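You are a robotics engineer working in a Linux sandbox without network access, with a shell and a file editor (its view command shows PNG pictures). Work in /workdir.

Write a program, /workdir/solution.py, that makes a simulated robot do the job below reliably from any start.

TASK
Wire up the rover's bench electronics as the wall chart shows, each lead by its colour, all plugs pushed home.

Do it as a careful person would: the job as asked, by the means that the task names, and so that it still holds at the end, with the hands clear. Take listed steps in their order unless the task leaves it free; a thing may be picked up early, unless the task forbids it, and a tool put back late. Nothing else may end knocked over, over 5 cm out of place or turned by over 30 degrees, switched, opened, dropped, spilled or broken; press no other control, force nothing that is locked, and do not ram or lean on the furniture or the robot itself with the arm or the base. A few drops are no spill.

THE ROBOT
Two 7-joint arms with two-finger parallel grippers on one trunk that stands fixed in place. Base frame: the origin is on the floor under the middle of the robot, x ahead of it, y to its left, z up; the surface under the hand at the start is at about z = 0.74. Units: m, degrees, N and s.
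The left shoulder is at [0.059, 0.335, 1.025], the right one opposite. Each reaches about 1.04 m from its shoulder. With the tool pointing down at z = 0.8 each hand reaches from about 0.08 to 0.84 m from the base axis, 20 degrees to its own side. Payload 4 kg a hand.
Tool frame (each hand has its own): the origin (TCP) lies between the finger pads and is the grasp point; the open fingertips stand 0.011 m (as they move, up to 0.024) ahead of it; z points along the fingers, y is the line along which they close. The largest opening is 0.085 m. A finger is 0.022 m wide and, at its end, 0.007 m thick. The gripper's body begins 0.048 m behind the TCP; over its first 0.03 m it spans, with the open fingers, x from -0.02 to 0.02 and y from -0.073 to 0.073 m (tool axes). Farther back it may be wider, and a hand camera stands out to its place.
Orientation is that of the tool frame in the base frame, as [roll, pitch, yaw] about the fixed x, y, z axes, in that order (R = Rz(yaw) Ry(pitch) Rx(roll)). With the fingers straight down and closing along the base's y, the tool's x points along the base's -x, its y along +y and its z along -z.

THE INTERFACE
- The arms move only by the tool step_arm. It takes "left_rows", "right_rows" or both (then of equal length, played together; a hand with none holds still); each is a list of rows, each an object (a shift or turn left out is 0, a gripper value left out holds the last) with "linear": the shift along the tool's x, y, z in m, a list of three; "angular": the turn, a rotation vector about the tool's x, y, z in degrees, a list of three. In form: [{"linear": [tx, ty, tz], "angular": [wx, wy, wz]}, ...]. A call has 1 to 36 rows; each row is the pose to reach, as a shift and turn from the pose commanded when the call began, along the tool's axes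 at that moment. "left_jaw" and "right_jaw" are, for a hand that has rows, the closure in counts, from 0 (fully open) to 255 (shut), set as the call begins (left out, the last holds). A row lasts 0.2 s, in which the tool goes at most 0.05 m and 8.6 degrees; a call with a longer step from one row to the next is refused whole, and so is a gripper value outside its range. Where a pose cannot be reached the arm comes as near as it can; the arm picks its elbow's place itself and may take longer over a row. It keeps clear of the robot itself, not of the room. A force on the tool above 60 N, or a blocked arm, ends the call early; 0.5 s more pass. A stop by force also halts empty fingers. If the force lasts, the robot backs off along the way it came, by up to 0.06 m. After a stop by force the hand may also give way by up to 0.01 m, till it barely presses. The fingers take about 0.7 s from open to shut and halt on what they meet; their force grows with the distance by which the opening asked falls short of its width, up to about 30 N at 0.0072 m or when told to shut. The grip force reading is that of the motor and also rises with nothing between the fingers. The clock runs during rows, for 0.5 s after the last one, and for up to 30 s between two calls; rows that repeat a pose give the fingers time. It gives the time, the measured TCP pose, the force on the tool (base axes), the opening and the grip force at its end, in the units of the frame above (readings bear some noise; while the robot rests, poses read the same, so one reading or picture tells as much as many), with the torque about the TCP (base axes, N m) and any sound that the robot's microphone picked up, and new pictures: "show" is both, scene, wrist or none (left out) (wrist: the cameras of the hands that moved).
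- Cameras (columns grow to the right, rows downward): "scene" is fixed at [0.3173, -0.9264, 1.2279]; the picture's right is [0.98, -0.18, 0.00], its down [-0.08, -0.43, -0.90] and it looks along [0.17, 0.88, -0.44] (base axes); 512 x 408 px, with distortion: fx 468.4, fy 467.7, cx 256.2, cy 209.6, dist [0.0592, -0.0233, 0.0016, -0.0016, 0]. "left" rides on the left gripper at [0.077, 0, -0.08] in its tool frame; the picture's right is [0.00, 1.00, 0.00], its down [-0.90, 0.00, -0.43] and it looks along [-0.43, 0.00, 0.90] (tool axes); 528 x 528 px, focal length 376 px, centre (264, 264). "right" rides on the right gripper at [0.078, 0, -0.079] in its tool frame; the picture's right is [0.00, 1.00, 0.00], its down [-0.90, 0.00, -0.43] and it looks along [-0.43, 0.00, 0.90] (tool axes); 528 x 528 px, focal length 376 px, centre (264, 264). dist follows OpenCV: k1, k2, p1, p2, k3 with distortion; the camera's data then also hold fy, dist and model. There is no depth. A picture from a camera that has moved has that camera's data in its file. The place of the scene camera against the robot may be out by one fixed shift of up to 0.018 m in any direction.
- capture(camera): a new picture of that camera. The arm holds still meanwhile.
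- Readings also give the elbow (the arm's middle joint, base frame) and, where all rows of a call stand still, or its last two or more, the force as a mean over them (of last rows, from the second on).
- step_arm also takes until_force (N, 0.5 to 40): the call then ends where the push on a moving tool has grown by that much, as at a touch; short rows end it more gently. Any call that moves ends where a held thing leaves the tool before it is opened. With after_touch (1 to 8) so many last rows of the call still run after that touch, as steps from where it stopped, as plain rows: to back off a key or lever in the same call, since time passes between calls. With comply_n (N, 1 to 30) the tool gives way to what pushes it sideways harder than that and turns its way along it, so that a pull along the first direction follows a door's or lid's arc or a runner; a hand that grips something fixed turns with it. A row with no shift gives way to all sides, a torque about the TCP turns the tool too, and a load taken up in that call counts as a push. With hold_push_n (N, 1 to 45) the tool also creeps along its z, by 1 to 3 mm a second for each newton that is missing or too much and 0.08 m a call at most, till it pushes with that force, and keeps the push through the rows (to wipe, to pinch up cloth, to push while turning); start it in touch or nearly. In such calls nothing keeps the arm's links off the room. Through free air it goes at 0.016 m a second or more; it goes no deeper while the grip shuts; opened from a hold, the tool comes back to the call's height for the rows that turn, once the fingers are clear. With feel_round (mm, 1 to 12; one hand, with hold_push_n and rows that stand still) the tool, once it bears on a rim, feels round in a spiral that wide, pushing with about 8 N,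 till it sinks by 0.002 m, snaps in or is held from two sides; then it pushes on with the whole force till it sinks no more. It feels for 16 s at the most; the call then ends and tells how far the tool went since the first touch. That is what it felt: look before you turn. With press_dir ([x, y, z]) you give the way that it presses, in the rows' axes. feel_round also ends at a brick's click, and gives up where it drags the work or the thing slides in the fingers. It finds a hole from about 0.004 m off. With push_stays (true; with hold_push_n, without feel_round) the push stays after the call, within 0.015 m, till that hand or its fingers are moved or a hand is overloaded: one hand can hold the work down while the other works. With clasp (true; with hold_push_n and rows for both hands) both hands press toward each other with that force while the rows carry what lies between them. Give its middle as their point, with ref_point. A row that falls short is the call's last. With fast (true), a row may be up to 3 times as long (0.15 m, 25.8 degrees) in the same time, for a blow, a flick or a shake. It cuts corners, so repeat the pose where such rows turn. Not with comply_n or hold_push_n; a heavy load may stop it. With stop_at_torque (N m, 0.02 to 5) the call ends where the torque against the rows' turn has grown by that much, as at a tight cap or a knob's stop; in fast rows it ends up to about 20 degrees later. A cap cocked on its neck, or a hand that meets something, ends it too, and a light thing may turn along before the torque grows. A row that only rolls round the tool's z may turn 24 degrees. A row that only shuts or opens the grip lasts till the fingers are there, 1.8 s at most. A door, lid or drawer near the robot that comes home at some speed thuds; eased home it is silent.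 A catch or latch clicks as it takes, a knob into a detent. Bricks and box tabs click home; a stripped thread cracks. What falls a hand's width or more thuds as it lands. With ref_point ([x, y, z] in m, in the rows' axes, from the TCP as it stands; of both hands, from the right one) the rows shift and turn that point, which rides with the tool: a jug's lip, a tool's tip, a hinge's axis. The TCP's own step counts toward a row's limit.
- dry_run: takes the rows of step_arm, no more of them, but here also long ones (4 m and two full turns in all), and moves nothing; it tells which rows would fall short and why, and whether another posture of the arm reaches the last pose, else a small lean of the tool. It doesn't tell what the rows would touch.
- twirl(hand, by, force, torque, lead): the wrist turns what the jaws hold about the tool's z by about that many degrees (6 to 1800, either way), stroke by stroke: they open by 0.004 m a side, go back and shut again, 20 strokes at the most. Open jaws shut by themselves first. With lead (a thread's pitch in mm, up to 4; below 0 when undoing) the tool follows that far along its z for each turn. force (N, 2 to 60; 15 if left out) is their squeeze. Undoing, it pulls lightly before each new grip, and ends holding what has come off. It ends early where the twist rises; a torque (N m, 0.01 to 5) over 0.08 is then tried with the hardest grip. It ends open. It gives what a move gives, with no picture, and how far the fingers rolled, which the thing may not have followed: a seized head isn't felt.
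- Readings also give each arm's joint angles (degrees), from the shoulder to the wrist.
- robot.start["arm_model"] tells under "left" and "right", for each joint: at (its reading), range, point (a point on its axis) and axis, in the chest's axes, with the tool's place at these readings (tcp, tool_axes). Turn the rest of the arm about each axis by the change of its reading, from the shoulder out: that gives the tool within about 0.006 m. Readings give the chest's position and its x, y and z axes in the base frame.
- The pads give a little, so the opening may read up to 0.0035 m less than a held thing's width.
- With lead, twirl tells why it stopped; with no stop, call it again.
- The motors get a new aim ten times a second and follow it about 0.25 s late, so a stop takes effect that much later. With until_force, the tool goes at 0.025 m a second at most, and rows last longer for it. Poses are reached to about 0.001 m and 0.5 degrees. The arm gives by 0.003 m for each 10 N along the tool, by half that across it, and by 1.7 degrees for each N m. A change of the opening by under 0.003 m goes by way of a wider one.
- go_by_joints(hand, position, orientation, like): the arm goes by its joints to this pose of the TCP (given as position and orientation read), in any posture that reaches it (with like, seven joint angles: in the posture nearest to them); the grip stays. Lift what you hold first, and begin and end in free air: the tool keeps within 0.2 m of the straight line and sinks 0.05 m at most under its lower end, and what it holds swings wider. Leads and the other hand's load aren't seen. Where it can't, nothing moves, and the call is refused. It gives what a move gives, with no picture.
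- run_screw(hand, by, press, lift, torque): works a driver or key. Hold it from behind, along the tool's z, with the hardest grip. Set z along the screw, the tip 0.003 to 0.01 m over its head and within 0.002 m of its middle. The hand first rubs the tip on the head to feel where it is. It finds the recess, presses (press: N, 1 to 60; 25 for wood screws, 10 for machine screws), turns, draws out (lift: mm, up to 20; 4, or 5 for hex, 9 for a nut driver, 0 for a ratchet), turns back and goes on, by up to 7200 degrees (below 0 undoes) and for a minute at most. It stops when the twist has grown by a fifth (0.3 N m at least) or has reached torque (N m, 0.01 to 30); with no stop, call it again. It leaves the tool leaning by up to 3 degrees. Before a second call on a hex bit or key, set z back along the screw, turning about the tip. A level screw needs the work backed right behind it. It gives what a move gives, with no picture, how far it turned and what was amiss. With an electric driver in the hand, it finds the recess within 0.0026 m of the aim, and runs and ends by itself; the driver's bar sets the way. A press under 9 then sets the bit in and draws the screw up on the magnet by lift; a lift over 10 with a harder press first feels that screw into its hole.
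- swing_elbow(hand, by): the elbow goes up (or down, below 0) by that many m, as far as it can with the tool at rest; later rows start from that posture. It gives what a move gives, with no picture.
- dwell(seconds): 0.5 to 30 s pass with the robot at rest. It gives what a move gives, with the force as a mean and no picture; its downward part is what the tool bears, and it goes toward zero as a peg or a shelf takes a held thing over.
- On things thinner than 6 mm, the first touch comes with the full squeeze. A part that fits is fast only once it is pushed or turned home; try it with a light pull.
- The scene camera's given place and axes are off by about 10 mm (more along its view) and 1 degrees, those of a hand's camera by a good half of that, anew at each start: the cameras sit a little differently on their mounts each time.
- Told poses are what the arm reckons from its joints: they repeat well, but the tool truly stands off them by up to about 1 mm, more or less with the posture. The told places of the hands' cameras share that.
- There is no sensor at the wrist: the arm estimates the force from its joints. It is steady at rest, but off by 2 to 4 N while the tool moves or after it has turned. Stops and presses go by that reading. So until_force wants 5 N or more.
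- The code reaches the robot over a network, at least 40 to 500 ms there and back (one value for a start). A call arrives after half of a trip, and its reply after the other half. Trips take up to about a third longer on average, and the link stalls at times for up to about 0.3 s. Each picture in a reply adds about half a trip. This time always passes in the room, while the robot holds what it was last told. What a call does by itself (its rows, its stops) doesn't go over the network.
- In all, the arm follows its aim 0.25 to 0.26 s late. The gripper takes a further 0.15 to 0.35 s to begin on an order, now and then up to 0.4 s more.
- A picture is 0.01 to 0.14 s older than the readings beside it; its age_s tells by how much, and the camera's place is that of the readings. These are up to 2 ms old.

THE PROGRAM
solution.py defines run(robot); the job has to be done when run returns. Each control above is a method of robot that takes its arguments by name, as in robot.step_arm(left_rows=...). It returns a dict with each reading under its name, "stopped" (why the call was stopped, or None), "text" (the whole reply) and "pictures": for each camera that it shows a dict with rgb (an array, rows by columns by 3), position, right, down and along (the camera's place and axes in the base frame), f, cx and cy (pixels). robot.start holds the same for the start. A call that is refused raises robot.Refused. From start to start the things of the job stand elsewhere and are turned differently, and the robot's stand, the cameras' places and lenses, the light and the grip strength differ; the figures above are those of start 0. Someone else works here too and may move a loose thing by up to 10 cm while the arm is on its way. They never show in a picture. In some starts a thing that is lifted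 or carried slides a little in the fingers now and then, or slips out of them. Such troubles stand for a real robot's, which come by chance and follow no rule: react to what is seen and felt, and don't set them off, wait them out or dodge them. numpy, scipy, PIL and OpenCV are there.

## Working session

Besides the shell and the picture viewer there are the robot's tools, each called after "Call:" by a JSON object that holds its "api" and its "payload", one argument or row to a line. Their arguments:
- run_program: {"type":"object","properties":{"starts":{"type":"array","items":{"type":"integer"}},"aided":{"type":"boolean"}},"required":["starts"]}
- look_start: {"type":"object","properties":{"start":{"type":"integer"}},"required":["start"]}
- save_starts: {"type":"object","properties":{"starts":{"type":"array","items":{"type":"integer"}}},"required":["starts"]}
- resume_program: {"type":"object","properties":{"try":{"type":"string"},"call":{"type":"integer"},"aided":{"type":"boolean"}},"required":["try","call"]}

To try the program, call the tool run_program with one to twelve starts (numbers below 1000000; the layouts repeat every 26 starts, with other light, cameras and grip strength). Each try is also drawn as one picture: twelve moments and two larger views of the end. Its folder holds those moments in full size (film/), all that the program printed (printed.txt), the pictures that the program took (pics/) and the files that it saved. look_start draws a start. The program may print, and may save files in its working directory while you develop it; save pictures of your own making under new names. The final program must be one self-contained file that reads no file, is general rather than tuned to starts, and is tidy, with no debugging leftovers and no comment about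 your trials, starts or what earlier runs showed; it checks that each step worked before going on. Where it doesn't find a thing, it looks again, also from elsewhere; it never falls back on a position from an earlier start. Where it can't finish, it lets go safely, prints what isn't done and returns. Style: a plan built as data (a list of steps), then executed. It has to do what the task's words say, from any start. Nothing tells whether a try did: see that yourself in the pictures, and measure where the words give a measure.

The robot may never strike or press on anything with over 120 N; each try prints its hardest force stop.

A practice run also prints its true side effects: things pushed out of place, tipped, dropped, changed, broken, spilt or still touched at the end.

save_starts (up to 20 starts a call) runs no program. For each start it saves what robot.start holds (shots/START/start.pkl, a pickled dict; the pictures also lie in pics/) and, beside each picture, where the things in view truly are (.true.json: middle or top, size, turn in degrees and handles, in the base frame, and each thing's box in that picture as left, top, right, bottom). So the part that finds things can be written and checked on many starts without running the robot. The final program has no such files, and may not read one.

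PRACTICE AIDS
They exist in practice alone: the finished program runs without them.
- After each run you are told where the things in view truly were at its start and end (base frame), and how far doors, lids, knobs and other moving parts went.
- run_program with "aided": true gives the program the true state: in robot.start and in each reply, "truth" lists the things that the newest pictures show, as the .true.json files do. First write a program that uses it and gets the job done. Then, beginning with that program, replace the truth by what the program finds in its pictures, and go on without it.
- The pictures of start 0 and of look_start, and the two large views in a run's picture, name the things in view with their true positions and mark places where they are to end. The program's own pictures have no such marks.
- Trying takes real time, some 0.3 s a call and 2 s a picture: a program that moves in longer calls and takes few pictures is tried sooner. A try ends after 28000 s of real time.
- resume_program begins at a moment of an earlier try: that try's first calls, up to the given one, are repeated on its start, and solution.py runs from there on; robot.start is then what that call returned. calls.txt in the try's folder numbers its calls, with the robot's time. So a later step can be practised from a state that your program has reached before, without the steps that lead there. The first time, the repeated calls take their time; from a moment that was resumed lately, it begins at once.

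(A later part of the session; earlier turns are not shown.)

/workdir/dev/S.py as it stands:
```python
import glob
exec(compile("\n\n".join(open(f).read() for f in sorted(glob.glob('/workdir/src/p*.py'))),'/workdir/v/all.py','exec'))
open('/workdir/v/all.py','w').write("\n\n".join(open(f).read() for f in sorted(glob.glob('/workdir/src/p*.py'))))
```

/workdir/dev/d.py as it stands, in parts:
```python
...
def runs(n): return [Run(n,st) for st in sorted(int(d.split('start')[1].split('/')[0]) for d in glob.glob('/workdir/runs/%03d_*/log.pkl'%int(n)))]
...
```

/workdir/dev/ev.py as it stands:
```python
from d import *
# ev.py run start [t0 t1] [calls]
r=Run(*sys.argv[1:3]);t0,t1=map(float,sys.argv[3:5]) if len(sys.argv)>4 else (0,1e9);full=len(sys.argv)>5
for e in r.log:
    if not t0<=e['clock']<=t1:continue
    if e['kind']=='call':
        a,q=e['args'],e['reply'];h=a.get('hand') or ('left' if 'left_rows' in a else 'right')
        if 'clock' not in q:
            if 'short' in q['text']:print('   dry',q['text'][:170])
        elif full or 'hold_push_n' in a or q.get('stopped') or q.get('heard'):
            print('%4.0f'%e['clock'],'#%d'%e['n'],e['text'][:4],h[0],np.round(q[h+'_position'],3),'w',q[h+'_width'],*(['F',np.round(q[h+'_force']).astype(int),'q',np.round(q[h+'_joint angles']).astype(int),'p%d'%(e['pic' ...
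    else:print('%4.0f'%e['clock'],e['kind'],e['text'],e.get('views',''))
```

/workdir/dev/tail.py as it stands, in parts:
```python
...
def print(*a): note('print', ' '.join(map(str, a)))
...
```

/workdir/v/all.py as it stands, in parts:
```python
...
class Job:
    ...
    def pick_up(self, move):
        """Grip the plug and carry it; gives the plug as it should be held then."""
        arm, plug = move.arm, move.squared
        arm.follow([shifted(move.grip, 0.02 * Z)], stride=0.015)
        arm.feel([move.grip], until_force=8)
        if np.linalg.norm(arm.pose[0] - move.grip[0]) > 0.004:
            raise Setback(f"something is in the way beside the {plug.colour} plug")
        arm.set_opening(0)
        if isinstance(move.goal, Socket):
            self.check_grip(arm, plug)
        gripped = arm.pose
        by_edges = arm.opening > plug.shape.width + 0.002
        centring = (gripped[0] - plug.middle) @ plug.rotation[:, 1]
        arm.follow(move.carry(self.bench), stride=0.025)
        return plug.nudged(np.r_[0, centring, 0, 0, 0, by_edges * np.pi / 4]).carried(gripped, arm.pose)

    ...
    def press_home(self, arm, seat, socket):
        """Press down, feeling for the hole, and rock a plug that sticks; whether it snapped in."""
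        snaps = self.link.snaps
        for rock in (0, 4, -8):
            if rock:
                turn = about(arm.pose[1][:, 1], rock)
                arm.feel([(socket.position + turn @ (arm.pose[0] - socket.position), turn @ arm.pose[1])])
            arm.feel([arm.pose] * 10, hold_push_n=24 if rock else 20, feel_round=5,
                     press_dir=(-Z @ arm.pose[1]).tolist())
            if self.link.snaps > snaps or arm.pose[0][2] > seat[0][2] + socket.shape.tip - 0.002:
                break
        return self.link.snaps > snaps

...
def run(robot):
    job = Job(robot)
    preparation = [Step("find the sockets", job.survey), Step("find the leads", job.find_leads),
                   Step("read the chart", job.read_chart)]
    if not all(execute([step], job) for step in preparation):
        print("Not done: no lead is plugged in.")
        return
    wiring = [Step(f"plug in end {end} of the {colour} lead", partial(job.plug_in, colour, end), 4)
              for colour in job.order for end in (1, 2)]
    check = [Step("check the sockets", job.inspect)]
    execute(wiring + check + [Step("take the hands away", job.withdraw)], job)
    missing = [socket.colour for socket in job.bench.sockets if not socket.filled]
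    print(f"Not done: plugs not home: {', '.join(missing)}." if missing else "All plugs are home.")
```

```bash
cd /workdir && cat > dev/t13.py <<'E'
from d import *
for r in runs(12):
    seen=set()
    for i,e in enumerate(r.log):
        if e['kind']=='move': m=e
        if e['kind']=='call' and e['text']=='dry_run' and 'short' in e['reply']['text']:
            k=m['text'][:22]
            if k in seen: continue
            seen.add(k)
            prev=[x for x in r.log[:i] if x['kind']=='call' and 'clock' in x['reply']][-1]['reply'];h=m['text'].split()[0]
            print(r.st,'%.0f'%e['clock'],m['text']);print('    ',e['args'],np.round(prev[h+'_joint angles']),e['reply']['text'][:600])
E
./py dev/t13.py
```

```text
0 423 right green [ 0.528 -0.554  0.747] yaw -83 dip -0 roll 0 m 0.95 -> Socket [ 0.634 -0.463  0.787] slant 20 yaw 0 spin -1 open 0.032 flip 0 back 0.005 by swing_to
     {'right_rows': 25} [ -51.   63.  -69.  100.  -98.  -78. -127.] right hand would fall short: row 16, 17, 18, 19, 20 (row 16: joint 5, 7 at its end (1 is at the shoulder); short by 0.002 m and 57.0 degrees; another posture of the arm reaches the last pose)
4 301 right blue [ 0.513 -0.246  0.748] yaw -1 dip -0 roll 0 m 0.96 -> Socket [ 0.686 -0.346  0.785] slant 20 yaw 0 spin -1 open 0.032 flip 0 back 0.005 by swing_to
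     {'right_rows': 19} [-32.  63. -79. 123. -86. -67. -94.] right hand would fall short: row 15, 16, 17, 18, 19 (row 15: joint 5, 7 at its end (1 is at the shoulder); short by 0.001 m and 5.0 degrees; another posture of the arm reaches the last pose)
4 748 left purple [0.561 0.207 0.748] yaw -1 dip -0 roll 0 m 0.98 -> Socket [0.683 0.274 0.778] slant 20 yaw 0 spin -1 open 0.032 flip 0 back 0.005 by swing_to
     {'left_rows': 19} [-120.  -65.  -98.  112.   94.  -61.   54.] left hand would fall short: row 15, 16, 19 (row 15: joint 5, 7 at its end (1 is at the shoulder); short by 0.001 m and 3.0 degrees; another posture of the arm reaches the last pose)
5 169 left purple [0.512 0.349 0.748] yaw 12 dip 0 roll 0 m 0.99 -> Socket [0.634 0.223 0.777] slant 20 yaw 0 spin 1 open 0.032 flip 0 back 0.005 by swing_to
     {'left_rows': 20} [-46.  77. -93. 124. -82. -85. -91.] left hand would fall short: row 16, 17, 18, 19, 20 (row 16: joint 5, 7 at its end (1 is at the shoulder); short by 0.001 m and 25.0 degrees; another posture of the arm reaches the last pose)
5 185 left purple [0.511 0.349 0.748] yaw 11 dip 0 roll -0 m 0.98 -> Socket [0.634 0.223 0.777] slant 20 yaw 0 spin 1 open 0.032 flip 0 back 0.005 by follow
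     {'left_rows': 20} [-46.  68. -84. 124. -84. -72. -92.] left hand would fall short: row 16, 17, 18, 19, 20 (row 16: joint 5, 7 at its end (1 is at the shoulder); short by 0.001 m and 25.0 degrees; another posture of the arm reaches the last pose)
10 72 right yellow [ 0.56  -0.066  0.748] yaw -2 dip -0 roll -0 m 0.96 -> Socket [ 0.683 -0.107  0.776] slant 20 yaw 0 spin -1 open 0.032 flip 0 back 0.005 by swing_to
     {'right_rows': 19} [ -5.  78. -88.  99. -82. -88. -96.] right hand would fall short: row 15, 16, 17, 18, 19 (row 15: joint 5, 7 at its end (1 is at the shoulder); short by 0.001 m and 37.0 degrees; another posture of the arm reaches the last pose)
10 88 right yellow [ 0.561 -0.065  0.748] yaw -2 dip 0 roll 0 m 0.97 -> Socket [ 0.683 -0.107  0.776] slant 20 yaw 0 spin -1 open 0.032 flip 0 back 0.005 by follow
     {'right_rows': 19} [ -4.  69. -76.  99. -89. -76. -97.] right hand would fall short: row 15, 16, 17, 18, 19 (row 15: joint 5, 7 at its end (1 is at the shoulder); short by 0.001 m and 37.0 degrees; another posture of the arm reaches the last pose)
```

```bash
cd /workdir && cat /sys/fs/cgroup/memory.events 2>/dev/null; dmesg 2>/dev/null | tail -5; head -c 900 runs/012_start0/calls.txt; cat > dev/t14.py <<'E'
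from d import *
for r in runs(sys.argv[1]):
    print('==',r.st)
    ev=r.log
    for i,e in enumerate(ev):
        if e['kind']=='move':
            t=e['text'];h=t.split()[0];res='ok';qh=qs=None
            for x in ev[i+1:]:
                if x['kind']=='found':break
                if x['kind']=='print' and 'Not done' not in x['text'] and 'check the' not in x['text']:res=x['text'].split(': ')[-1][-22:];break
                if x['kind']=='call' and 'clock' in x['reply']:
                    if 'until_force' in x['args'] and qh is None:qh=np.round(x['reply'][h+'_joint angles']).astype(int)
                    if 'hold_push_n' in x['args']:qs=np.round(x['reply'][h+'_joint angles']).astype(int)
            import re
            t=re.sub(r' +',' ',t).replace('Socket','S').replace('Plug','P').replace(' open 0.032','').replace(' flip 0','').replace(' back 0.005','').replace('by ','').replace('slant ','s').replace('yaw ','y').replace('dip ','d').replace('roll ','r').replace('spin ','')
            print('%4.0f'%e['clock'],t[0]+t[t.index(' '):],res, *( [qh[4:],qs[4:]] if qs is not None else []))
E
./py dev/t14.py 12 | grep -v "fall short\|nothing moved" | cut -c1-170 | awk 'NR<=75'
```

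```text
1 1.4 s step_arm
2 3.8 s step_arm
3 7.2 s step_arm
4 9.1 s step_arm
5 11.6 s step_arm
6 13.4 s step_arm
7 19.5 s step_arm
8 22.0 s step_arm
9 23.8 s step_arm
10 25.5 s step_arm
11 31.7 s go_by_joints
12 33.8 s step_arm
13 46.2 s go_by_joints
14 48.7 s step_arm
15 49.9 s step_arm
16 51.5 s step_arm
17 57.0 s go_by_joints
18 62.2 s go_by_joints
19 63.7 s step_arm
20 65.4 s step_arm
21 66.0 s dry_run
22 67.1 s step_arm
23 68.8 s step_arm
24 70.1 s step_arm
25 76.2 s step_arm
26 76.4 s capture
27 78.7 s step_arm
28 79.8 s step_arm
29 83.3 s step_arm
30 84.6 s step_arm
31 88.5 s step_arm
32 91.0 s step_arm
33 92.6 s step_arm
34 94.4 s step_arm
35 99.0 s go_by_joints
36 101.0 s step_arm
37 102.6 s step_arm
38 103.2 s dry_run
39 104.3 s step_arm
40 105.8 s step_arm
41 107.2 s step_arm
42 110.9 s step_arm
43 111.2 s capture
44 113.4 s step_arm
45 114.9 s step_arm
46 119.3 s step_arm
47 120.9 s s== 0
  52 l purple [0.434 0.24 0.748] y14 d-0 r0 m 0.98 -> S [0.635 0.224 0.777] s20 y0 -1 swing_to ok [100  55  48] [ 175  110 -140]
  94 l purple [0.455 0.264 0.748] y143 d-0 r-0 m 0.95 -> S [0.635 0.316 0.781] s20 y20 -1 swing_to ok [ 58  83 -25] [ 146  105 -163]
 254 r blue [ 0.493 -0.34 0.747] y31 d-0 r0 m 0.98 -> S [ 0.635 -0.395 0.786] s20 y0 -1 swing_to ok [-84 -54 -41] [ 10 -77  77]
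 310 r blue [ 0.478 -0.274 0.748] y117 d-0 r0 m 0.90 -> S [ 0.635 -0.259 0.777] s20 y0 -1 swing_to ok [-125  -64   73] [  -4 -103   47]
 348 r green [ 0.579 -0.519 0.756] y-81 d20 r27 m 0.97 -> S [ 0.635 -0.311 0.777] s20 y0 1 swing_to s now the measured one
 576 r orange [0.456 0.09 0.748] y23 d0 r-0 m 0.98 -> S [ 0.635 -0.074 0.778] s20 y0 -1 swing_to ok [-85 -68 -92] [-34 -99  27]
 639 l orange [0.464 0.036 0.75 ] y115 d7 r-2 m 0.96 -> P [0.444 0.036 0.753] s-40 y0 0 swing_to to be laid down afresh
 682 l orange [0.458 0.031 0.748] y140 d-0 r-0 m 0.95 -> P [0.444 0.036 0.753] s0 y0 0 back 0.032 follow to be laid down afresh
 713 l orange [0.458 0.031 0.748] y135 d-0 r0 m 0.97 -> P [0.444 0.036 0.753] s0 y0 0 back 0.032 follow to be laid down afresh
 756 l orange [0.457 0.028 0.748] y133 d-0 r0 m 0.96 -> S [0.635 0.168 0.777] s12 y0 -1 open 0.024 swing_to beside the orange plug
 782 r red [ 0.479 -0.06 0.748] y28 d0 r4 m 0.98 -> S [ 0.634 -0.022 0.778] s20 y0 -1 swing_to ok [-81 -59 -84] [-41 -94  29]
 842 r red [ 0.458 -0.014 0.748] y148 d-0 r-0 m 0.97 -> S [0.634 0.071 0.787] s30 y0 -1 follow ay beside the red plug
 864 r red [ 0.456 -0.013 0.748] y148 d-0 r-0 m 0.97 -> S [0.634 0.071 0.787] s20 y0 -1 follow ok [-130  -70   82] [-53 -85  32]
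 900 r yellow [ 0.523 -0.191 0.748] y3 d-0 r-0 m 0.96 -> S [ 0.635 -0.207 0.777] s20 y0 -1 swing_to ok [-80 -66 -97] [ -14 -105   32]
 953 r yellow [ 0.522 -0.108 0.748] y63 d-0 r0 m 0.91 -> S [ 0.635 -0.126 0.777] s20 y0 -1 swing_to ok [-93 -59 -19] [ -25 -106   31]
== 2
  49 r yellow [0.545 0.045 0.748] y-7 d0 r0 m 0.97 -> S [ 0.684 -0.058 0.777] s20 y0 1 swing_to ok [89 74 74] [ 153   95 -141]
  94 l yellow [ 0.545 -0.039 0.752] y-147 d8 r1 m 0.97 -> S [0.684 0.023 0.777] s20 y0 1 swing_to ok [ 63  81 -97] [ 147   92 -142]
 148 l purple [0.55 0.465 0.748] y-18 d0 r0 m 0.98 -> S [0.684 0.373 0.777] s20 y0 1 swing_to ok [-90 -57 -27] [ 11 -75  75]
 237 l purple [0.534 0.39 0.748] y-148 d0 r0 m 0.97 -> S [0.684 0.465 0.781] s20 y40 -1 swing_to ok [ 51  75 -60] [ 137   91 -160]
 307 r blue [ 0.525 -0.159 0.747] y3 d-0 r0 m 0.97 -> S [ 0.683 -0.11 0.777] s20 y0 -1 swing_to ok [-78 -77 -98] [-21 -96  38]
 360 l blue [ 0.535 -0.092 0.752] y135 d1 r87 m 0.91 -> P [0.493 0. 0.753] s0 y0 0 follow to be laid down afresh
 401 l blue [ 0.502 -0.023 0.751] y135 d-1 r-90 m 0.96 -> P [0.493 0. 0.753] s0 y0 0 swing_to to be laid down afresh
 440 l blue [0.522 0.002 0.749] y136 d1 r89 m 0.99 -> P [0.493 0. 0.753] s0 y0 0 follow to be laid down afresh
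 478 l blue [ 0.5 -0.025 0.75 ] y135 d-0 r89 m 0.96 -> P [0.493 0. 0.753] s0 y0 0 follow to be laid down afresh
 668 l orange [0.487 0.234 0.748] y21 d-0 r0 m 0.91 -> S [0.684 0.317 0.777] s20 y0 -1 swing_to ok [ 92 -50  36] [ -3 -82 -78]
 722 l orange [0.486 0.298 0.748] y158 d-0 r-0 m 0.96 -> S [0.684 0.075 0.777] s20 y-20 -1 swing_to ok [ 123  -88 -119] [ -6 -70 -80]
 780 l red [0.583 0.172 0.748] y-16 d0 r0 m 0.98 -> S [0.684 0.127 0.777] s20 y0 1 swing_to ok [-80 -68 -71] [-22 -97  38]
 826 l red [0.566 0.104 0.748] y-118 d0 r0 m 0.95 -> S [0.683 0.22 0.786] s20 y0 1 swing_to ok [-114  -77   63] [ -6 -96  54]
== 4
  40 r yellow [ 0.582 -0.033 0.748] y-6 d-0 r0 m 0.97 -> S [ 0.684 -0.077 0.777] s20 y0 1 swing_to ok [94 74 80] [ 157   98 -133]
  74 r yellow [ 0.578 -0.104 0.748] y-117 d0 r-0 m 0.95 -> S [ 0.684 -0.158 0.776] s12 y0 1 swing_to ok [58 83  5] [ 163  101 -153]
 122 l red [0.554 0.119 0.748] y-3 d-0 r0 m 0.96 -> S [0.684 0.121 0.785] s20 y0 1 swing_to ok [-78 -79 -94] [-21 -97  40]
 172 l red [0.548 0.058 0.748] y-121 d0 r0 m 0.96 -> S [0.684 0.027 0.777] s20 y0 1 follow ok [-124  -68   66] [-36 -90  34]
 443 r green [ 0.602 -0.48 0.747] y25 d-0 r0 m 0.98 -> S [ 0.685 -0.414 0.785] s20 y0 -1 swing_to ok [-96 -60 -10] [  7 -63  90]
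 491 r green [ 0.578 -0.408 0.751] y150 d-1 r88 m 0.93 -> P [ 0.495 -0.304 0.753] s0 y0 0 swing_to to be laid down afresh
 532 r green [ 0.506 -0.337 0.75 ] y138 d0 r-90 m 0.97 -> P [ 0.465 -0.414 0.753] s0 y0 0 follow to be laid down afresh
 562 r green [ 0.481 -0.43 0.751] y163 d-3 r89 m 0.96 -> P [ 0.465 -0.414 0.753] s0 y0 0 follow to be laid down afresh
 593 r green [ 0.479 -0.429 0.75 ] y163 d-1 r87 m 0.97 -> P [ 0.495 -0.524 0.753] s0 y0 0 swing_to to be laid down afresh
 636 l orange [0.469 0.216 0.748] y-8 d-0 r0 m 0.96 -> S [0.684 0.217 0.776] s20 y0 1 swing_to ok [-76 -75 -97] [ -9 -97  46]
 684 l orange [0.497 0.187 0.748] y-142 d-0 r-0 m 0.94 -> S [ 0.684 -0.025 0.777] s20 y0 1 swing_to ok [-125  -76   89] [-41 -88  37]
 802 l purple [0.561 0.207 0.748] y-1 d0 r0 m 0.98 -> S [0.683 0.274 0.778] s20 y0 -1 swing_to ok [ 88 -52  58] [ -8 -71 -74]
 856 l purple [0.567 0.283 0.748] y125 d-0 r-0 m 0.95 -> S [0.682 0.365 0.782] s20 y20 -1 swing_to ok [17 67 32] [-24 -56 -49]
== 5
  40 r yellow [ 0.476 -0.162 0.748] y11 d0 r0 m 0.97 -> S [ 0.634 -0.127 0.777] s20 y0 -1 swing_to ok [-76 -82 -97] [ -23 -106   34]
  88 r yellow [ 0.48 -0.095 0.748] y134 d-0 r-0 m 0.96 -> S [ 0.634 -0.208 0.777] s20 y0 -1 swing_to ok [-120  -72   70] [  -8 -107   39]
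 357 l red [ 0.48 -0.012 0.748] y0 d0 r-0 m 0.98 -> S [0.634 0.07 0.786] s20 y0 -1 swing_to ok [92 72 67] [ 148  104 -147]
 415 r red [0.492 0.065 0.748] y144 d0 r-0 m 0.96 -> S [ 0.634 -0.023 0.777] s20 y0 -1 swing_to ok [  60   76 -107] [ 141   94 -151]
 489 r blue [ 0.481 -0.244 0.747] y-19 d-0 r-0 m 0.97 -> S [ 0.634 -0.396 0.786] s20 y0 1 swing_to ok [ 85 -73  42] [   4 -103  -55]
 536 r blue [ 0.461 -0.333 0.752] y-170 d6 r89 m 0.98 -> P [ 0.414 -0.396 0.753] s0 y0 0 swing_to to be laid down afresh
 576 r blue [ 0.437 -0.403 0.75 ] y-152 d-3 r-89 m 0.97 -> P [ 0.443 -0.506 0.753] s0 y0 0 swing_to to be laid down afresh
 626 r blue [ 0.468 -0.506 0.749] y-138 d2 r6 m 0.96 -> S [ 0.634 -0.26 0.777] s30 y0 1 swing_to  plug lies on its edge
 679 r green [ 0.401 -0.466 0.747] y9 d0 r-0 m 0.98 -> S [ 0.634 -0.464 0.786] s20 y0 -1 swing_to ok [-97  63 -42] [-166  108  140]
 739 r green [ 0.483 -0.452 0.749] y148 d-0 r-90 m 0.87 -> P [ 0.443 -0.354 0.753] s0 y0 0 swing_to to be laid down afresh
 778 r green [ 0.457 -0.385 0.75 ] y138 d0 r-90 m 0.97 -> P [ 0.443 -0.354 0.753] s0 y0 0 follow to be laid down afresh
 808 r green [ 0.456 -0.377 0.749] y137 d1 r-88 m 0.97 -> P [ 0.414 -0.464 0.753] s0 y0 0 follow to be laid down afresh
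 838 r green [ 0.432 -0.475 0.751] y165 d6 r87 m 0.98 -> P [ 0.414 -0.464 0.753] s0 y0 0 swing_to to be laid down afresh
 873 l orange [0.527 0.12 0.748] y29 d-0 r0 m 0.96 -> S [0.634 0.167 0.777] s20 y0 -1 follow ok [88 73 52] [ 162  107 -145]
 916 r orange [0.498 0.181 0.748] y128 d0 r-0 m 0.96 -> S [ 0.634 -0.075 0.777] s20 y0 -1 swing_to ok [-116  -76   58] [-32 -98  30]
== 6
  40 r yellow [ 0.581 -0.174 0.748] y-1 d0 r0 m 0.97 -> S [ 0.683 -0.257 0.777] s20 y0 1 swing_to ok [ 94 -49  48] [ -5 -68 -77]
  81 r yellow [ 0.585 -0.268 0.748] y-110 d0 r0 m 0.96 -> S [ 0.683 -0.176 0.777] s20 y0 1 swing_to ok [62 85 17] [ 162   92 -147]
 131 l purple [0.54 0.28 0.749] y-25 d1 r6 m 0.98 -> S [0.683 0.174 0.778] s20 y0 1 swing_to ok [-81 -64 -52] [-15 -95  42]
 246 l purple [0.518 0.207 0.748] y-157 d-0 r0 m 0.98 -> S [0.682 0.266 0.782] s20 y20 1 follow ok [-124  -84  107] [-37 -97  28]
 287 r blue [ 0.576 -0.387 0.748] y10 d-0 r0 m 0.96 -> S [ 0.684 -0.309 0.775] s20 y0 -1 swing_to ok [-82 -66 -52] [  7 -84  64]
 334 r blue [ 0.571 -0.311 0.751] y125 d8 r86 m 0.95 -> P [ 0.464 -0.309 0.753] s0 y0 0 swing_to to be laid down afresh
 378 r blue [ 0.492 -0.301 0.75 ] y151 d-2 r-89 m 0.96 -> P [ 0.494 -0.199 0.753] s0 y0 0 swing_to to be laid down afresh
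 422 r blue [ 0.523 -0.205 0.749] y131 d2 r-9 m 0.97 -> S [ 0.683 -0.445 0.786] s20 y0 -1 swing_to  plug lies on its edge
 441 r blue [ 0.523 -0.205 0.75 ] y132 d-2 r-88 m 0.97 -> P [ 0.494 -0.199 0.753] s0 y0 0 follow to be laid down afresh
 470 r green [ 0.531 -0.541 0.747] y10 d-0 r0 m 0.95 -> S [ 0.683 -0.361 0.777] s20 y0 -1 swing_to ok [-96 -47 -24] [ 11 -74  83]
 517 r green [ 0.533 -0.424 0.75 ] y168 d4 r11 m 0.97 -> S [ 0.683 -0.513 0.786] s20 y0 -1 swing_to ok [-56  80  41] [-158   96  145]
 573 r orange [0.51 0.048 0.748] y-9 d-0 r0 m 0.98 -> S [ 0.683 -0.124 0.777] s20 y0 1 swing_to ok [86 72 67] [ 157   93 -144]
 627 r orange [ 0.521 -0.05 0.748] y-177 d-0 r0 m 0.96 -> S [0.683 0.118 0.777] s20 y0 1 swing_to ok [ 33  82 -44] [ 113   60 -152]
 671 r red [ 0.519 -0.095 0.748] y-12 d-0 r0 m 0.97 -> S [ 0.685 -0.072 0.775] s20 y0 1 swing_to ok [92 70 63] [ 154   94 -140]
```

```bash
cd /workdir && cat dev/rod.py dev/rodfit.py; python3 -c "import mujoco" ; python3 -c "import numba"; which gcc g++ cc clang
```

```text
"""Batch rod model. Poses: tool position/rotation per row; plug A rides in the tool."""
import numpy as np
from scipy.spatial.transform import Rotation as Ro
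F=np.float32
def cr(a,b): return np.array([a[1]*b[2]-a[2]*b[1],a[2]*b[0]-a[0]*b[2],a[0]*b[1]-a[1]*b[0]])
def ez(q): w,x,y,z=q;return np.array([2*(x*z+w*y),2*(y*z-w*x),1-2*(x*x+y*y)])
def ex(q): w,x,y,z=q;return np.array([1-2*(y*y+z*z),2*(x*y+w*z),2*(x*z-w*y)])
def tool_rot(yaw,lean,roll=0): return Ro.from_euler('ZYZ',[yaw,180-lean,roll],degrees=True).as_matrix()
N=14;LEN=0.35;l=LEN/N
U=np.load('/workdir/dev/ushape.npy')
def initial(cA,yaw,side):
    """side=+1: A is the left plug. Body 0 = A, last = B; frame z runs from A to B, x is up."""
    s=np.r_[0,np.cumsum(np.linalg.norm(np.diff(U,axis=0),axis=1))];u=np.linspace(0,s[-1],N+1);P=np.c_[np.interp(u,s,U[:,0]),np.interp(u,s,U[:,1])]
    d=np.diff(P,axis=0);an=np.unwrap(np.arctan2(d[:,1],d[:,0])%(2*np.pi))-np.pi-np.radians(3.5);an=(an+np.pi-an[::-1])/2
    an=np.radians(yaw)+np.pi+side*np.r_[0,an,np.pi];T=np.c_[np.cos(an),np.sin(an),0*an];L=np.r_[.05,[l]*N,.05]
    X=np.array(cA)+np.cumsum(T*L[:,None],0)-T*L[:,None]/2-T[0]*.025
    R0=Ro.from_matrix(np.array([[0,0,1],[0,-1,0],[1,0,0]],float))
    q=(Ro.from_rotvec(np.c_[0*an,0*an,an])*R0).as_quat()[:,[3,0,1,2]]
    for i in range(1,len(q)):
        if q[i]@q[i-1]<0:q[i]*=-1
    return X,q
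def simulate(cases,par,dt=4e-4,row=0.2):
    """cases: dict(cA,yaw,side,poses,xs,boxh,mB); par: arrays EI,GJ,mB,mu,muc,damp."""
    B=len(cases);n=max(len(c['poses']) for c in cases)+6
    x=np.zeros((3,N+2,B),F);q=np.zeros((4,N+2,B),F);PA=np.zeros((n+3,3,B),F);QA=np.zeros((n+3,4,B),F);HS=np.zeros((n+3,3,len(HAND),B),F)
    for b,c in enumerate(cases):
        X,Q=initial(c['cA'],c['yaw'],c['side']);x[...,b]=X.T;q[...,b]=Q.T
        ps=[c['poses'][0]]*3+c['poses']+[c['poses'][-1]]*(n-len(c['poses']));P=np.array([p for p,R in ps]);R=np.array([R for p,R in ps]);D=R@R[0].T
        PA[...,b]=P+D@(X[0]-P[0]);qq=(Ro.from_matrix(D)*Ro.from_quat(Q[0][[1,2,3,0]])).as_quat()[:,[3,0,1,2]];pr=Q[0]
        for i in range(len(qq)):
            if qq[i]@pr<0:qq[i]*=-1
            pr=qq[i]
        QA[...,b]=qq;HS[...,b]=P[:,:,None]+R@HAND[:,:3].T
    g=lambda k:np.broadcast_to(np.asarray(par[k],F),(B,))
    m=np.full((N+2,B),0.025*l,F);m[-1]=g('mB')*np.array([c.get('mB',1) for c in cases]);I=m*F(l*l/3);I[-1]=m[-1]*1.3e-4
    hl=np.r_[.025,[l/2]*N,.025].astype(F)[:,None];k=F(0.025*l/dt**2*0.3);kb=g('EI')/F(l);kt=kb*g('GJ');cd=np.minimum(kb*g('damp'),I[1]/dt*0.2).astype(F)
    xs=np.array([c['xs'] for c in cases],F);top=np.array([c.get('top',.778) for c in cases],F)
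    CP=np.array([[a*.006,b*.006,z] for a in(-1,1) for b in(-1,1) for z in(-.011,.0135)]+[[0,0,.023],[0,0,-.024]],F)
    mu=np.r_[np.tile(g('muc'),(N,1)),np.tile(g('mu'),(len(CP),1))];kc=F(k*0.3);HR=(HAND[:,3].astype(F)+F(.002))[:,None,None]
    k0=2*(q[0,:-1]*q[1:,1:]-q[0,1:]*q[1:,:-1]+cr(q[1:,:-1],q[1:,1:]))[2];k0=k0*np.minimum(g('rest'),1)
    v=np.zeros_like(x);w=np.zeros_like(x);ft=np.zeros((3,N+len(CP),B),F);prev=None;sub=int(row/dt);out=[];dt=F(dt);gp=None
    for r in range(n+2):
        for s in range(sub):
            u=F((s+1)/sub);x[:,0]=PA[r]*(1-u)+PA[r+1]*u;q[:,0]=QA[r]*(1-u)+QA[r+1]*u
            q/=np.sqrt((q*q).sum(0));t=ez(q);h=t*hl
            gap=x[:,1:]-h[:,1:]-x[:,:-1]-h[:,:-1]
            f=k*(gap if gp is None else gap+F(.15)*(gap-gp));gp=gap
            rv=2*(q[0,:-1]*q[1:,1:]-q[0,1:]*q[1:,:-1]+cr(q[1:,:-1],q[1:,1:]));tb=(t[:,1:]+t[:,:-1])*F(.5)
            e1=ex(q);rv-=(e1[:,1:]+e1[:,:-1])*(k0*F(.5))
            M=kb*rv+((kt-kb)*(rv*tb).sum(0))*tb+cd*(w[:,1:]-w[:,:-1])
            Fo=np.zeros_like(x);Fs=np.zeros_like(x);Fo[:,:-1]=f;Fs[:,:-1]=f;Fo[:,1:]-=f;Fs[:,1:]+=f
            T=cr(h,Fs);T[:,:-1]+=M;T[:,1:]-=M
            a=ex(q[:,-1]);bb=cr(t[:,-1],a);off=a[:,None]*CP[:,:1]+bb[:,None]*CP[:,1:2]+t[:,-1:]*CP[:,2:]
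            P=np.concatenate([x[:,1:-1],x[:,-1:]+off],1);dP=P*0 if prev is None else P-prev;prev=P
            if s%6==0:
                pen=F(.742)-P[2];nr=np.zeros_like(P);nr[2]=1
                e=P[0]-xs;dx=np.maximum(abs(e)-F(.028),0)*np.sign(e);dz=np.maximum(P[2]-top+F(.007),0);dd=np.hypot(dx,dz)+F(1e-6);p2=F(.009)-dd;kk=p2>pen
                nr=np.where(kk,np.array([dx/dd,0*dx,dz/dd]),nr);pen=np.maximum(pen,p2)
                p2=e-F(.092);nr=np.where(p2>pen,np.array([-1,0,0],F)[:,None,None],nr);pen=np.maximum(pen,p2);lev=pen+(P*nr).sum(0)
                H=HS[r]*(1-u)+HS[r+1]*u;d=P[:,None,:N]-H[:,:,None];dn=np.sqrt((d*d).sum(0));fh=(d*(np.maximum(HR-dn,0)/dn)).sum(1)*F(12)
            pen=lev-(P*nr).sum(0);vn=(dP*nr).sum(0);fn=np.maximum(kc*(pen-vn*(pen>0)),0)
            ft-=kc*F(.6)*dP;ft-=(ft*nr).sum(0)*nr;ft*=np.minimum(1,mu*fn/(np.sqrt((ft*ft).sum(0))+F(1e-9)))
            fc=fn*nr+ft;Fo[:,1:-1]+=fc[:,:N]+fh;Fo[:,-1]+=fc[:,N:].sum(1);T[:,-1]+=cr(off,fc[:,N:]).sum(1)
            v+=Fo*(dt/m);v[2]-=F(9.81)*dt;w+=T*(dt/I);v*=1-1*dt;w*=1-2*dt;v[:,0]=0;w[:,0]=0
            x+=v*dt;hw=w*(dt/2);q0=-(hw*q[1:]).sum(0);q[1:]+=q[0]*hw+cr(hw,q[1:]);q[0]+=q0
        if r>=1: out.append((x.copy(),ez(q[:,-1]),ex(q[:,-1])))
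    return out
HAND=np.array([[0,0,-.085,.04],[0,0,-.13,.042],[0,0,-.18,.046],[0,.035,-.06,.025],[0,-.035,-.06,.025],[0,.018,-.025,.017],[0,-.018,-.025,.017],[.085,0,-.097,.022],[.055,0,-.11,.016],[-.043,0,-.1,.018]])
def dense(ps,v=0.03,w=7.5):
    out=[ps[0]];idx=[0]
    for (p0,R0),(p1,R1) in zip(ps,ps[1:]):
        a=Ro.from_matrix(R0.T@R1).as_rotvec();n=int(max(1,np.ceil(np.linalg.norm(p1-p0)/v),np.ceil(np.degrees(np.linalg.norm(a))/w)))
        out+=[(p0+(p1-p0)*i/n,R0@Ro.from_rotvec(a*i/n).as_matrix()) for i in range(1,n+1)];idx.append(len(out)-1)
    return out,idx
from rod import *
import pickle,time,sys
from multiprocessing import Pool
np.set_printoptions(precision=3,suppress=True,linewidth=200)
def case(c,yaw,side,sock,sgn,mode,res,bx=.47,mB=1):
    c=np.array(c+[.748]);sock=np.array(sock);lean=20;d=np.array([np.cos(np.radians(yaw)),np.sin(np.radians(yaw)),0]);front=c+d*0.0155
    R=tool_rot(yaw,lean,0); l=np.radians(lean)
    p=front-d*(0.0235*np.sin(l)+0.011*np.cos(l)+0.005); p[2]=0.7415+0.0235*np.cos(l)+0.011*np.sin(l)
    R2=tool_rot(0,90-lean,180); goal=sock-R2@R.T@(c+d*.025-p);a=p+[0,0,0.08];b=goal+[-0.03,0,0.04];U=np.linspace(0,1,13)[1:]
    rot=lambda u:tool_rot(yaw*(1-u),lean+(90-2*lean)*u,-180*sgn*u)
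    if mode=='low': mid=[(a+(b-a)*u,rot(u)) for u in U]
    else:
        b0=np.array([bx,a[1]+0.06*sgn,0.92]);mid=[(a+(b0-a)*u,rot(u)) for u in U]+[(b,R2)]
    ps,_=dense([(p,R),(a,R)]+mid+[(goal-[0,0,.009],R2)],w=10)
    return dict(cA=c,yaw=yaw,side=side,poses=ps,xs=.635,res=res,mB=mB)
r=([.441,.007],30,1);y=([.518,-.107],4,1);b=([.493,-.337],31,-1);r0=[.635,.072,.786];r1=[.635,-.021,.776];y0=[.635,-.126,.776];y1=[.635,-.207,.776];b0=[.635,-.311,.776]
C=[case(*r,r0,1,'low',[.565,-.117,-61]),case(*y,y0,1,'low',[.568,-.2,125]),case(*r,r0,-1,'low',[.51,.001,-102]),case(*y,y0,-1,'low',[.532,-.173,-145]),case(*r,r1,-1,'low',[.495,-.051,-158]),case(*y,y1,-1,'low',[.533,-.194,-130]),case(*r,r1,1,'low',[.464,-.078,137]),case(*r,r0,1,'front',[.567,-.13,-59]),case(*y,y0,1,'front',[.559,-.35,-75]),case(*b,b0,1,'low',[.478,-.208,115],mB=1.2),case(*b,b0,-1,'front',[.493,-.167,106],.58,1.2)]
names=['EI','GJ','mB','mu','muc','damp','rest']
def ev(P):
    o=simulate(C*len(P),{k:np.repeat(P[:,i],len(C)) for i,k in enumerate(names)})[-1]
    return np.c_[o[0][:2,-1].T,np.degrees(np.arctan2(o[1][1],o[1][0])),np.degrees(np.arcsin(o[1][2].clip(-1,1))),o[2][2],o[0][2].max(0)].reshape(len(P),len(C),6)
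if __name__=='__main__':
    rng=np.random.default_rng(0);mean=np.log([2.5e-4,1,.005,.3,.3,.04,.4]);sd=np.array([.7,.6,.8,.8,.8,1,.8]);T=np.array([c['res'] for c in C])
    with Pool(2) as pool:
      for it in range(7):
        t=time.time();P=np.exp(mean+sd*rng.normal(size=(120,7)));o=np.concatenate(pool.map(ev,np.split(P,2)))
        e=np.minimum(np.linalg.norm(o[...,:2]-T[:,:2],axis=2)/.04,2)+np.minimum(abs((o[...,2]-T[:,2]+180)%360-180)/40,2);e=np.nan_to_num(e.mean(1),nan=9);k=np.argsort(e)[:10]
        mean=np.log(P[k]).mean(0);sd=np.log(P[k]).std(0)*1.1+.02;print(time.time()-t,(e>8).sum(),e[k[[0,4,9]]],P[k[0]]*[1e4,1,1e3,1,1,1,1],np.exp(mean)*[1e4,1,1e3,1,1,1,1],sd,flush=True)
    print(np.c_[T,o[k[0]]])Traceback (most recent call last):
  File "<string>", line 1, in <module>
    import numba
ModuleNotFoundError: No module named 'numba'
which: no gcc in (/usr/local/sbin:/usr/local/bin:/usr/sbin:/usr/bin:/sbin:/bin)
which: no g++ in (/usr/local/sbin:/usr/local/bin:/usr/sbin:/usr/bin:/sbin:/bin)
which: no cc in (/usr/local/sbin:/usr/local/bin:/usr/sbin:/usr/bin:/sbin:/bin)
which: no clang in (/usr/local/sbin:/usr/local/bin:/usr/sbin:/usr/bin:/sbin:/bin)
```

```bash
cd /workdir && ./py dev/ev.py 12 4 480 565 1 | cut -c1-170
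```

```text
 481 #181 step r [ 0.574 -0.417  0.999] w 0.03 F [ 0  1 -1] q [ -64   52  -96  104 -109  -65  135] p85  
 485 #182 step r [ 0.484 -0.467  0.997] w 0.03 F [1 3 0] q [ -75   51 -102  106 -120  -74  144] p85  
 486 #183 step r [ 0.485 -0.467  0.998] w 0.0848 F [-1  2  0] q [ -75   51 -101  105 -120  -75  144] p86  
 489 #184 step r [ 0.485 -0.348  0.996] w 0.0848 F [ 1  0 -1] q [ -61   44  -99  110 -122  -70  127] p87  
 491 found green [ 0.578 -0.408  0.751] yaw 150 dip -1 roll 88 m 0.93 [86, 87]
 491 move right green [ 0.578 -0.408  0.751] yaw 150 dip -1 roll 88 m 0.93 -> Plug [ 0.495 -0.304  0.753] slant 0 yaw 0 spin 0 open 0.032 flip 0 back 0.005 by swing_to 
 491 #185 go_b r [ 0.613 -0.129  1.144] w 0.0848 F [ 3  2 -3] q [-31  11 -50 111 -75   5  65] p87  
 498 #186 go_b r [ 0.269 -0.219  1.131] w 0.0848 F [ 3  2 -1] q [  0 -22   0 112 -21  80  -5] p87  
 502 #187 go_b r [ 0.578 -0.409  1.   ] w 0.0848 F [0 2 1] q [ 11  34  36  72 -20  80  -6] p87  
 506 #188 step r [ 0.579 -0.409  0.877] w 0.0321 F [-1  0  1] q [ 11  41  34  85 -24  62  -2] p88  
 508 hover green [ 0.578 -0.408  0.749] yaw 150 dip 0 roll 89 m 0.94 cable False [88]
 508 #189 step r [ 0.579 -0.409  0.81 ] w 0.0321 F [0 2 1] q [  9  46  30  89 -28  52   1] p89  
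 509 hover green [ 0.578 -0.409  0.749] yaw 150 dip -0 roll 90 m 0.95 cable False [89]
 509 #191 step r [ 0.579 -0.409  0.785] w 0.0321 F [0 1 1] q [  9  48  29  90 -29  50   2] p89  
 512 #192 step r [ 0.578 -0.41   0.765] w 0.0321 F [ 0 -1  1] q [  8  50  28  90 -30  47   2] p89  
 513 #193 step r [ 0.579 -0.409  0.766] w 0.0149 F [1 0 0] q [  8  50  28  90 -30  47   2] p89  
 515 #194 step r [ 0.516 -0.3    0.822] w 0.0149 F [-2 -2  3] q [ 42  73  46  63  -3  93 -37] p89  
 518 #195 step r [ 0.516 -0.3    0.791] w 0.0149 F [-3 -2  3] q [ 42  76  46  62  -5  92 -37] p89  
 519 #196 step r [ 0.516 -0.3    0.772] w 0.0149 F [1 0 3] q [ 41  78  46  61  -6  92 -38] p89  
 520 #197 step r [ 0.516 -0.303  0.775] w 0.0259 F [ 2 -5  8] q [ 41  77  46  62  -6  91 -38] p89  
 522 print plug in end 2 of the green lead: a green plug had to be laid down afresh 
 522 #198 step r [ 0.515 -0.302  0.775] w 0.0321 F [ 1 -1 -1] q [ 41  77  46  62  -6  91 -38] p89  
 524 #199 step r [ 0.527 -0.28   0.996] w 0.0321 F [ 4  0 -2] q [ 40  41  47  71  -9  90 -27] p89  
 527 #200 step r [ 0.482 -0.222  1.01 ] w 0.0321 F [ 4  0 -4] q [ 52  25  56  91 -22  75 -53] p89  
 529 #201 step r [ 0.482 -0.221  1.01 ] w 0.0853 F [ 4  0 -4] q [ 52  25  56  91 -21  75 -53] p90  
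 531 #202 step r [ 0.483 -0.341  1.01 ] w 0.0853 F [ 5  2 -3] q [ 37  23  56  94 -20  74 -38] p91  
 532 found green [ 0.506 -0.337  0.75 ] yaw 138 dip 0 roll -90 m 0.97 [90, 91]
 532 move right green [ 0.506 -0.337  0.75 ] yaw 138 dip 0 roll -90 m 0.97 -> Plug [ 0.465 -0.414  0.753] slant 0 yaw 0 spin 0 open 0.032 flip 0 back 0.005 by follow 
 532 #203 step r [ 0.506 -0.337  0.999] w 0.0853 F [ 5  1 -2] q [ 32  26  51  90 -21  74 -21] p91  
 536 #204 step r [ 0.506 -0.337  0.877] w 0.0316 F [ 5  2 -4] q [ 29  35  46 102 -30  55 -14] p92  
 538 hover green [ 0.505 -0.337  0.749] yaw 138 dip -1 roll -90 m 0.97 cable False [92]
 538 #205 step r [ 0.506 -0.338  0.811] w 0.0316 F [ 4  1 -2] q [ 25  41  40 105 -35  48  -9] p93  
 540 hover green [ 0.505 -0.337  0.749] yaw 138 dip 0 roll 90 m 0.97 cable False [93]
 540 #207 step r [ 0.506 -0.337  0.786] w 0.0316 F [ 5  2 -2] q [ 24  43  38 107 -38  43  -7] p93  
 542 #208 step r [ 0.506 -0.338  0.765] w 0.0316 F [ 0 -1  0] q [ 22  45  35 108 -40  40  -5] p93  
 544 #209 step r [ 0.506 -0.338  0.765] w 0.0151 F [ 0 -1  0] q [ 22  45  35 108 -40  40  -5] p93  
 545 #210 step r [ 0.482 -0.4    0.822] w 0.0149 F [-3 -2  0] q [ 58  67  58 105   1  45 -18] p93  
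 548 #211 step r [ 0.48  -0.401  0.791] w 0.0149 F [-4  0  0] q [ 57  70  55 105   0  42 -19] p93  
 550 #212 step r [ 0.482 -0.4    0.771] w 0.0149 F [-1 -1  1] q [ 56  72  54 104  -1  41 -20] p93  
 551 #213 step r [ 0.482 -0.4    0.771] w 0.0281 F [-1  0  1] q [ 56  72  54 104  -1  42 -20] p93  
 553 print plug in end 2 of the green lead: a green plug had to be laid down afresh 
 553 #214 step r [ 0.482 -0.4    0.772] w 0.0316 F [-1 -1  2] q [ 56  72  54 104  -1  42 -20] p93  
 554 #215 step r [ 0.482 -0.38   1.   ] w 0.0321 F [2 0 0] q [48 26 57 97  0 65  6] p93  
 557 #216 step r [ 0.474 -0.394  1.009] w 0.0321 F [ 3  0 -2] q [ 27  21  50  94 -17  72  26] p93  
 559 #217 step r [ 0.474 -0.393  1.011] w 0.0853 F [ 3  1 -3] q [ 27  21  50  94 -17  73  26] p94  
 560 #218 step r [ 0.473 -0.514  1.01 ] w 0.0853 F [ 4  1 -2] q [  9  26  50  88 -21  76  44] p95  
 562 found green [ 0.481 -0.43   0.751] yaw 163 dip -3 roll 89 m 0.96 [94, 95]
 562 move right green [ 0.481 -0.43   0.751] yaw 163 dip -3 roll 89 m 0.96 -> Plug [ 0.465 -0.414  0.753] slant 0 yaw 0 spin 0 open 0.032 flip 0 back 0.005 by follow 
 562 #219 step r [ 0.482 -0.43   1.   ] w 0.0853 F [ 4 -1 -2] q [ 22  28  55  90 -22  77  18] p95  
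```

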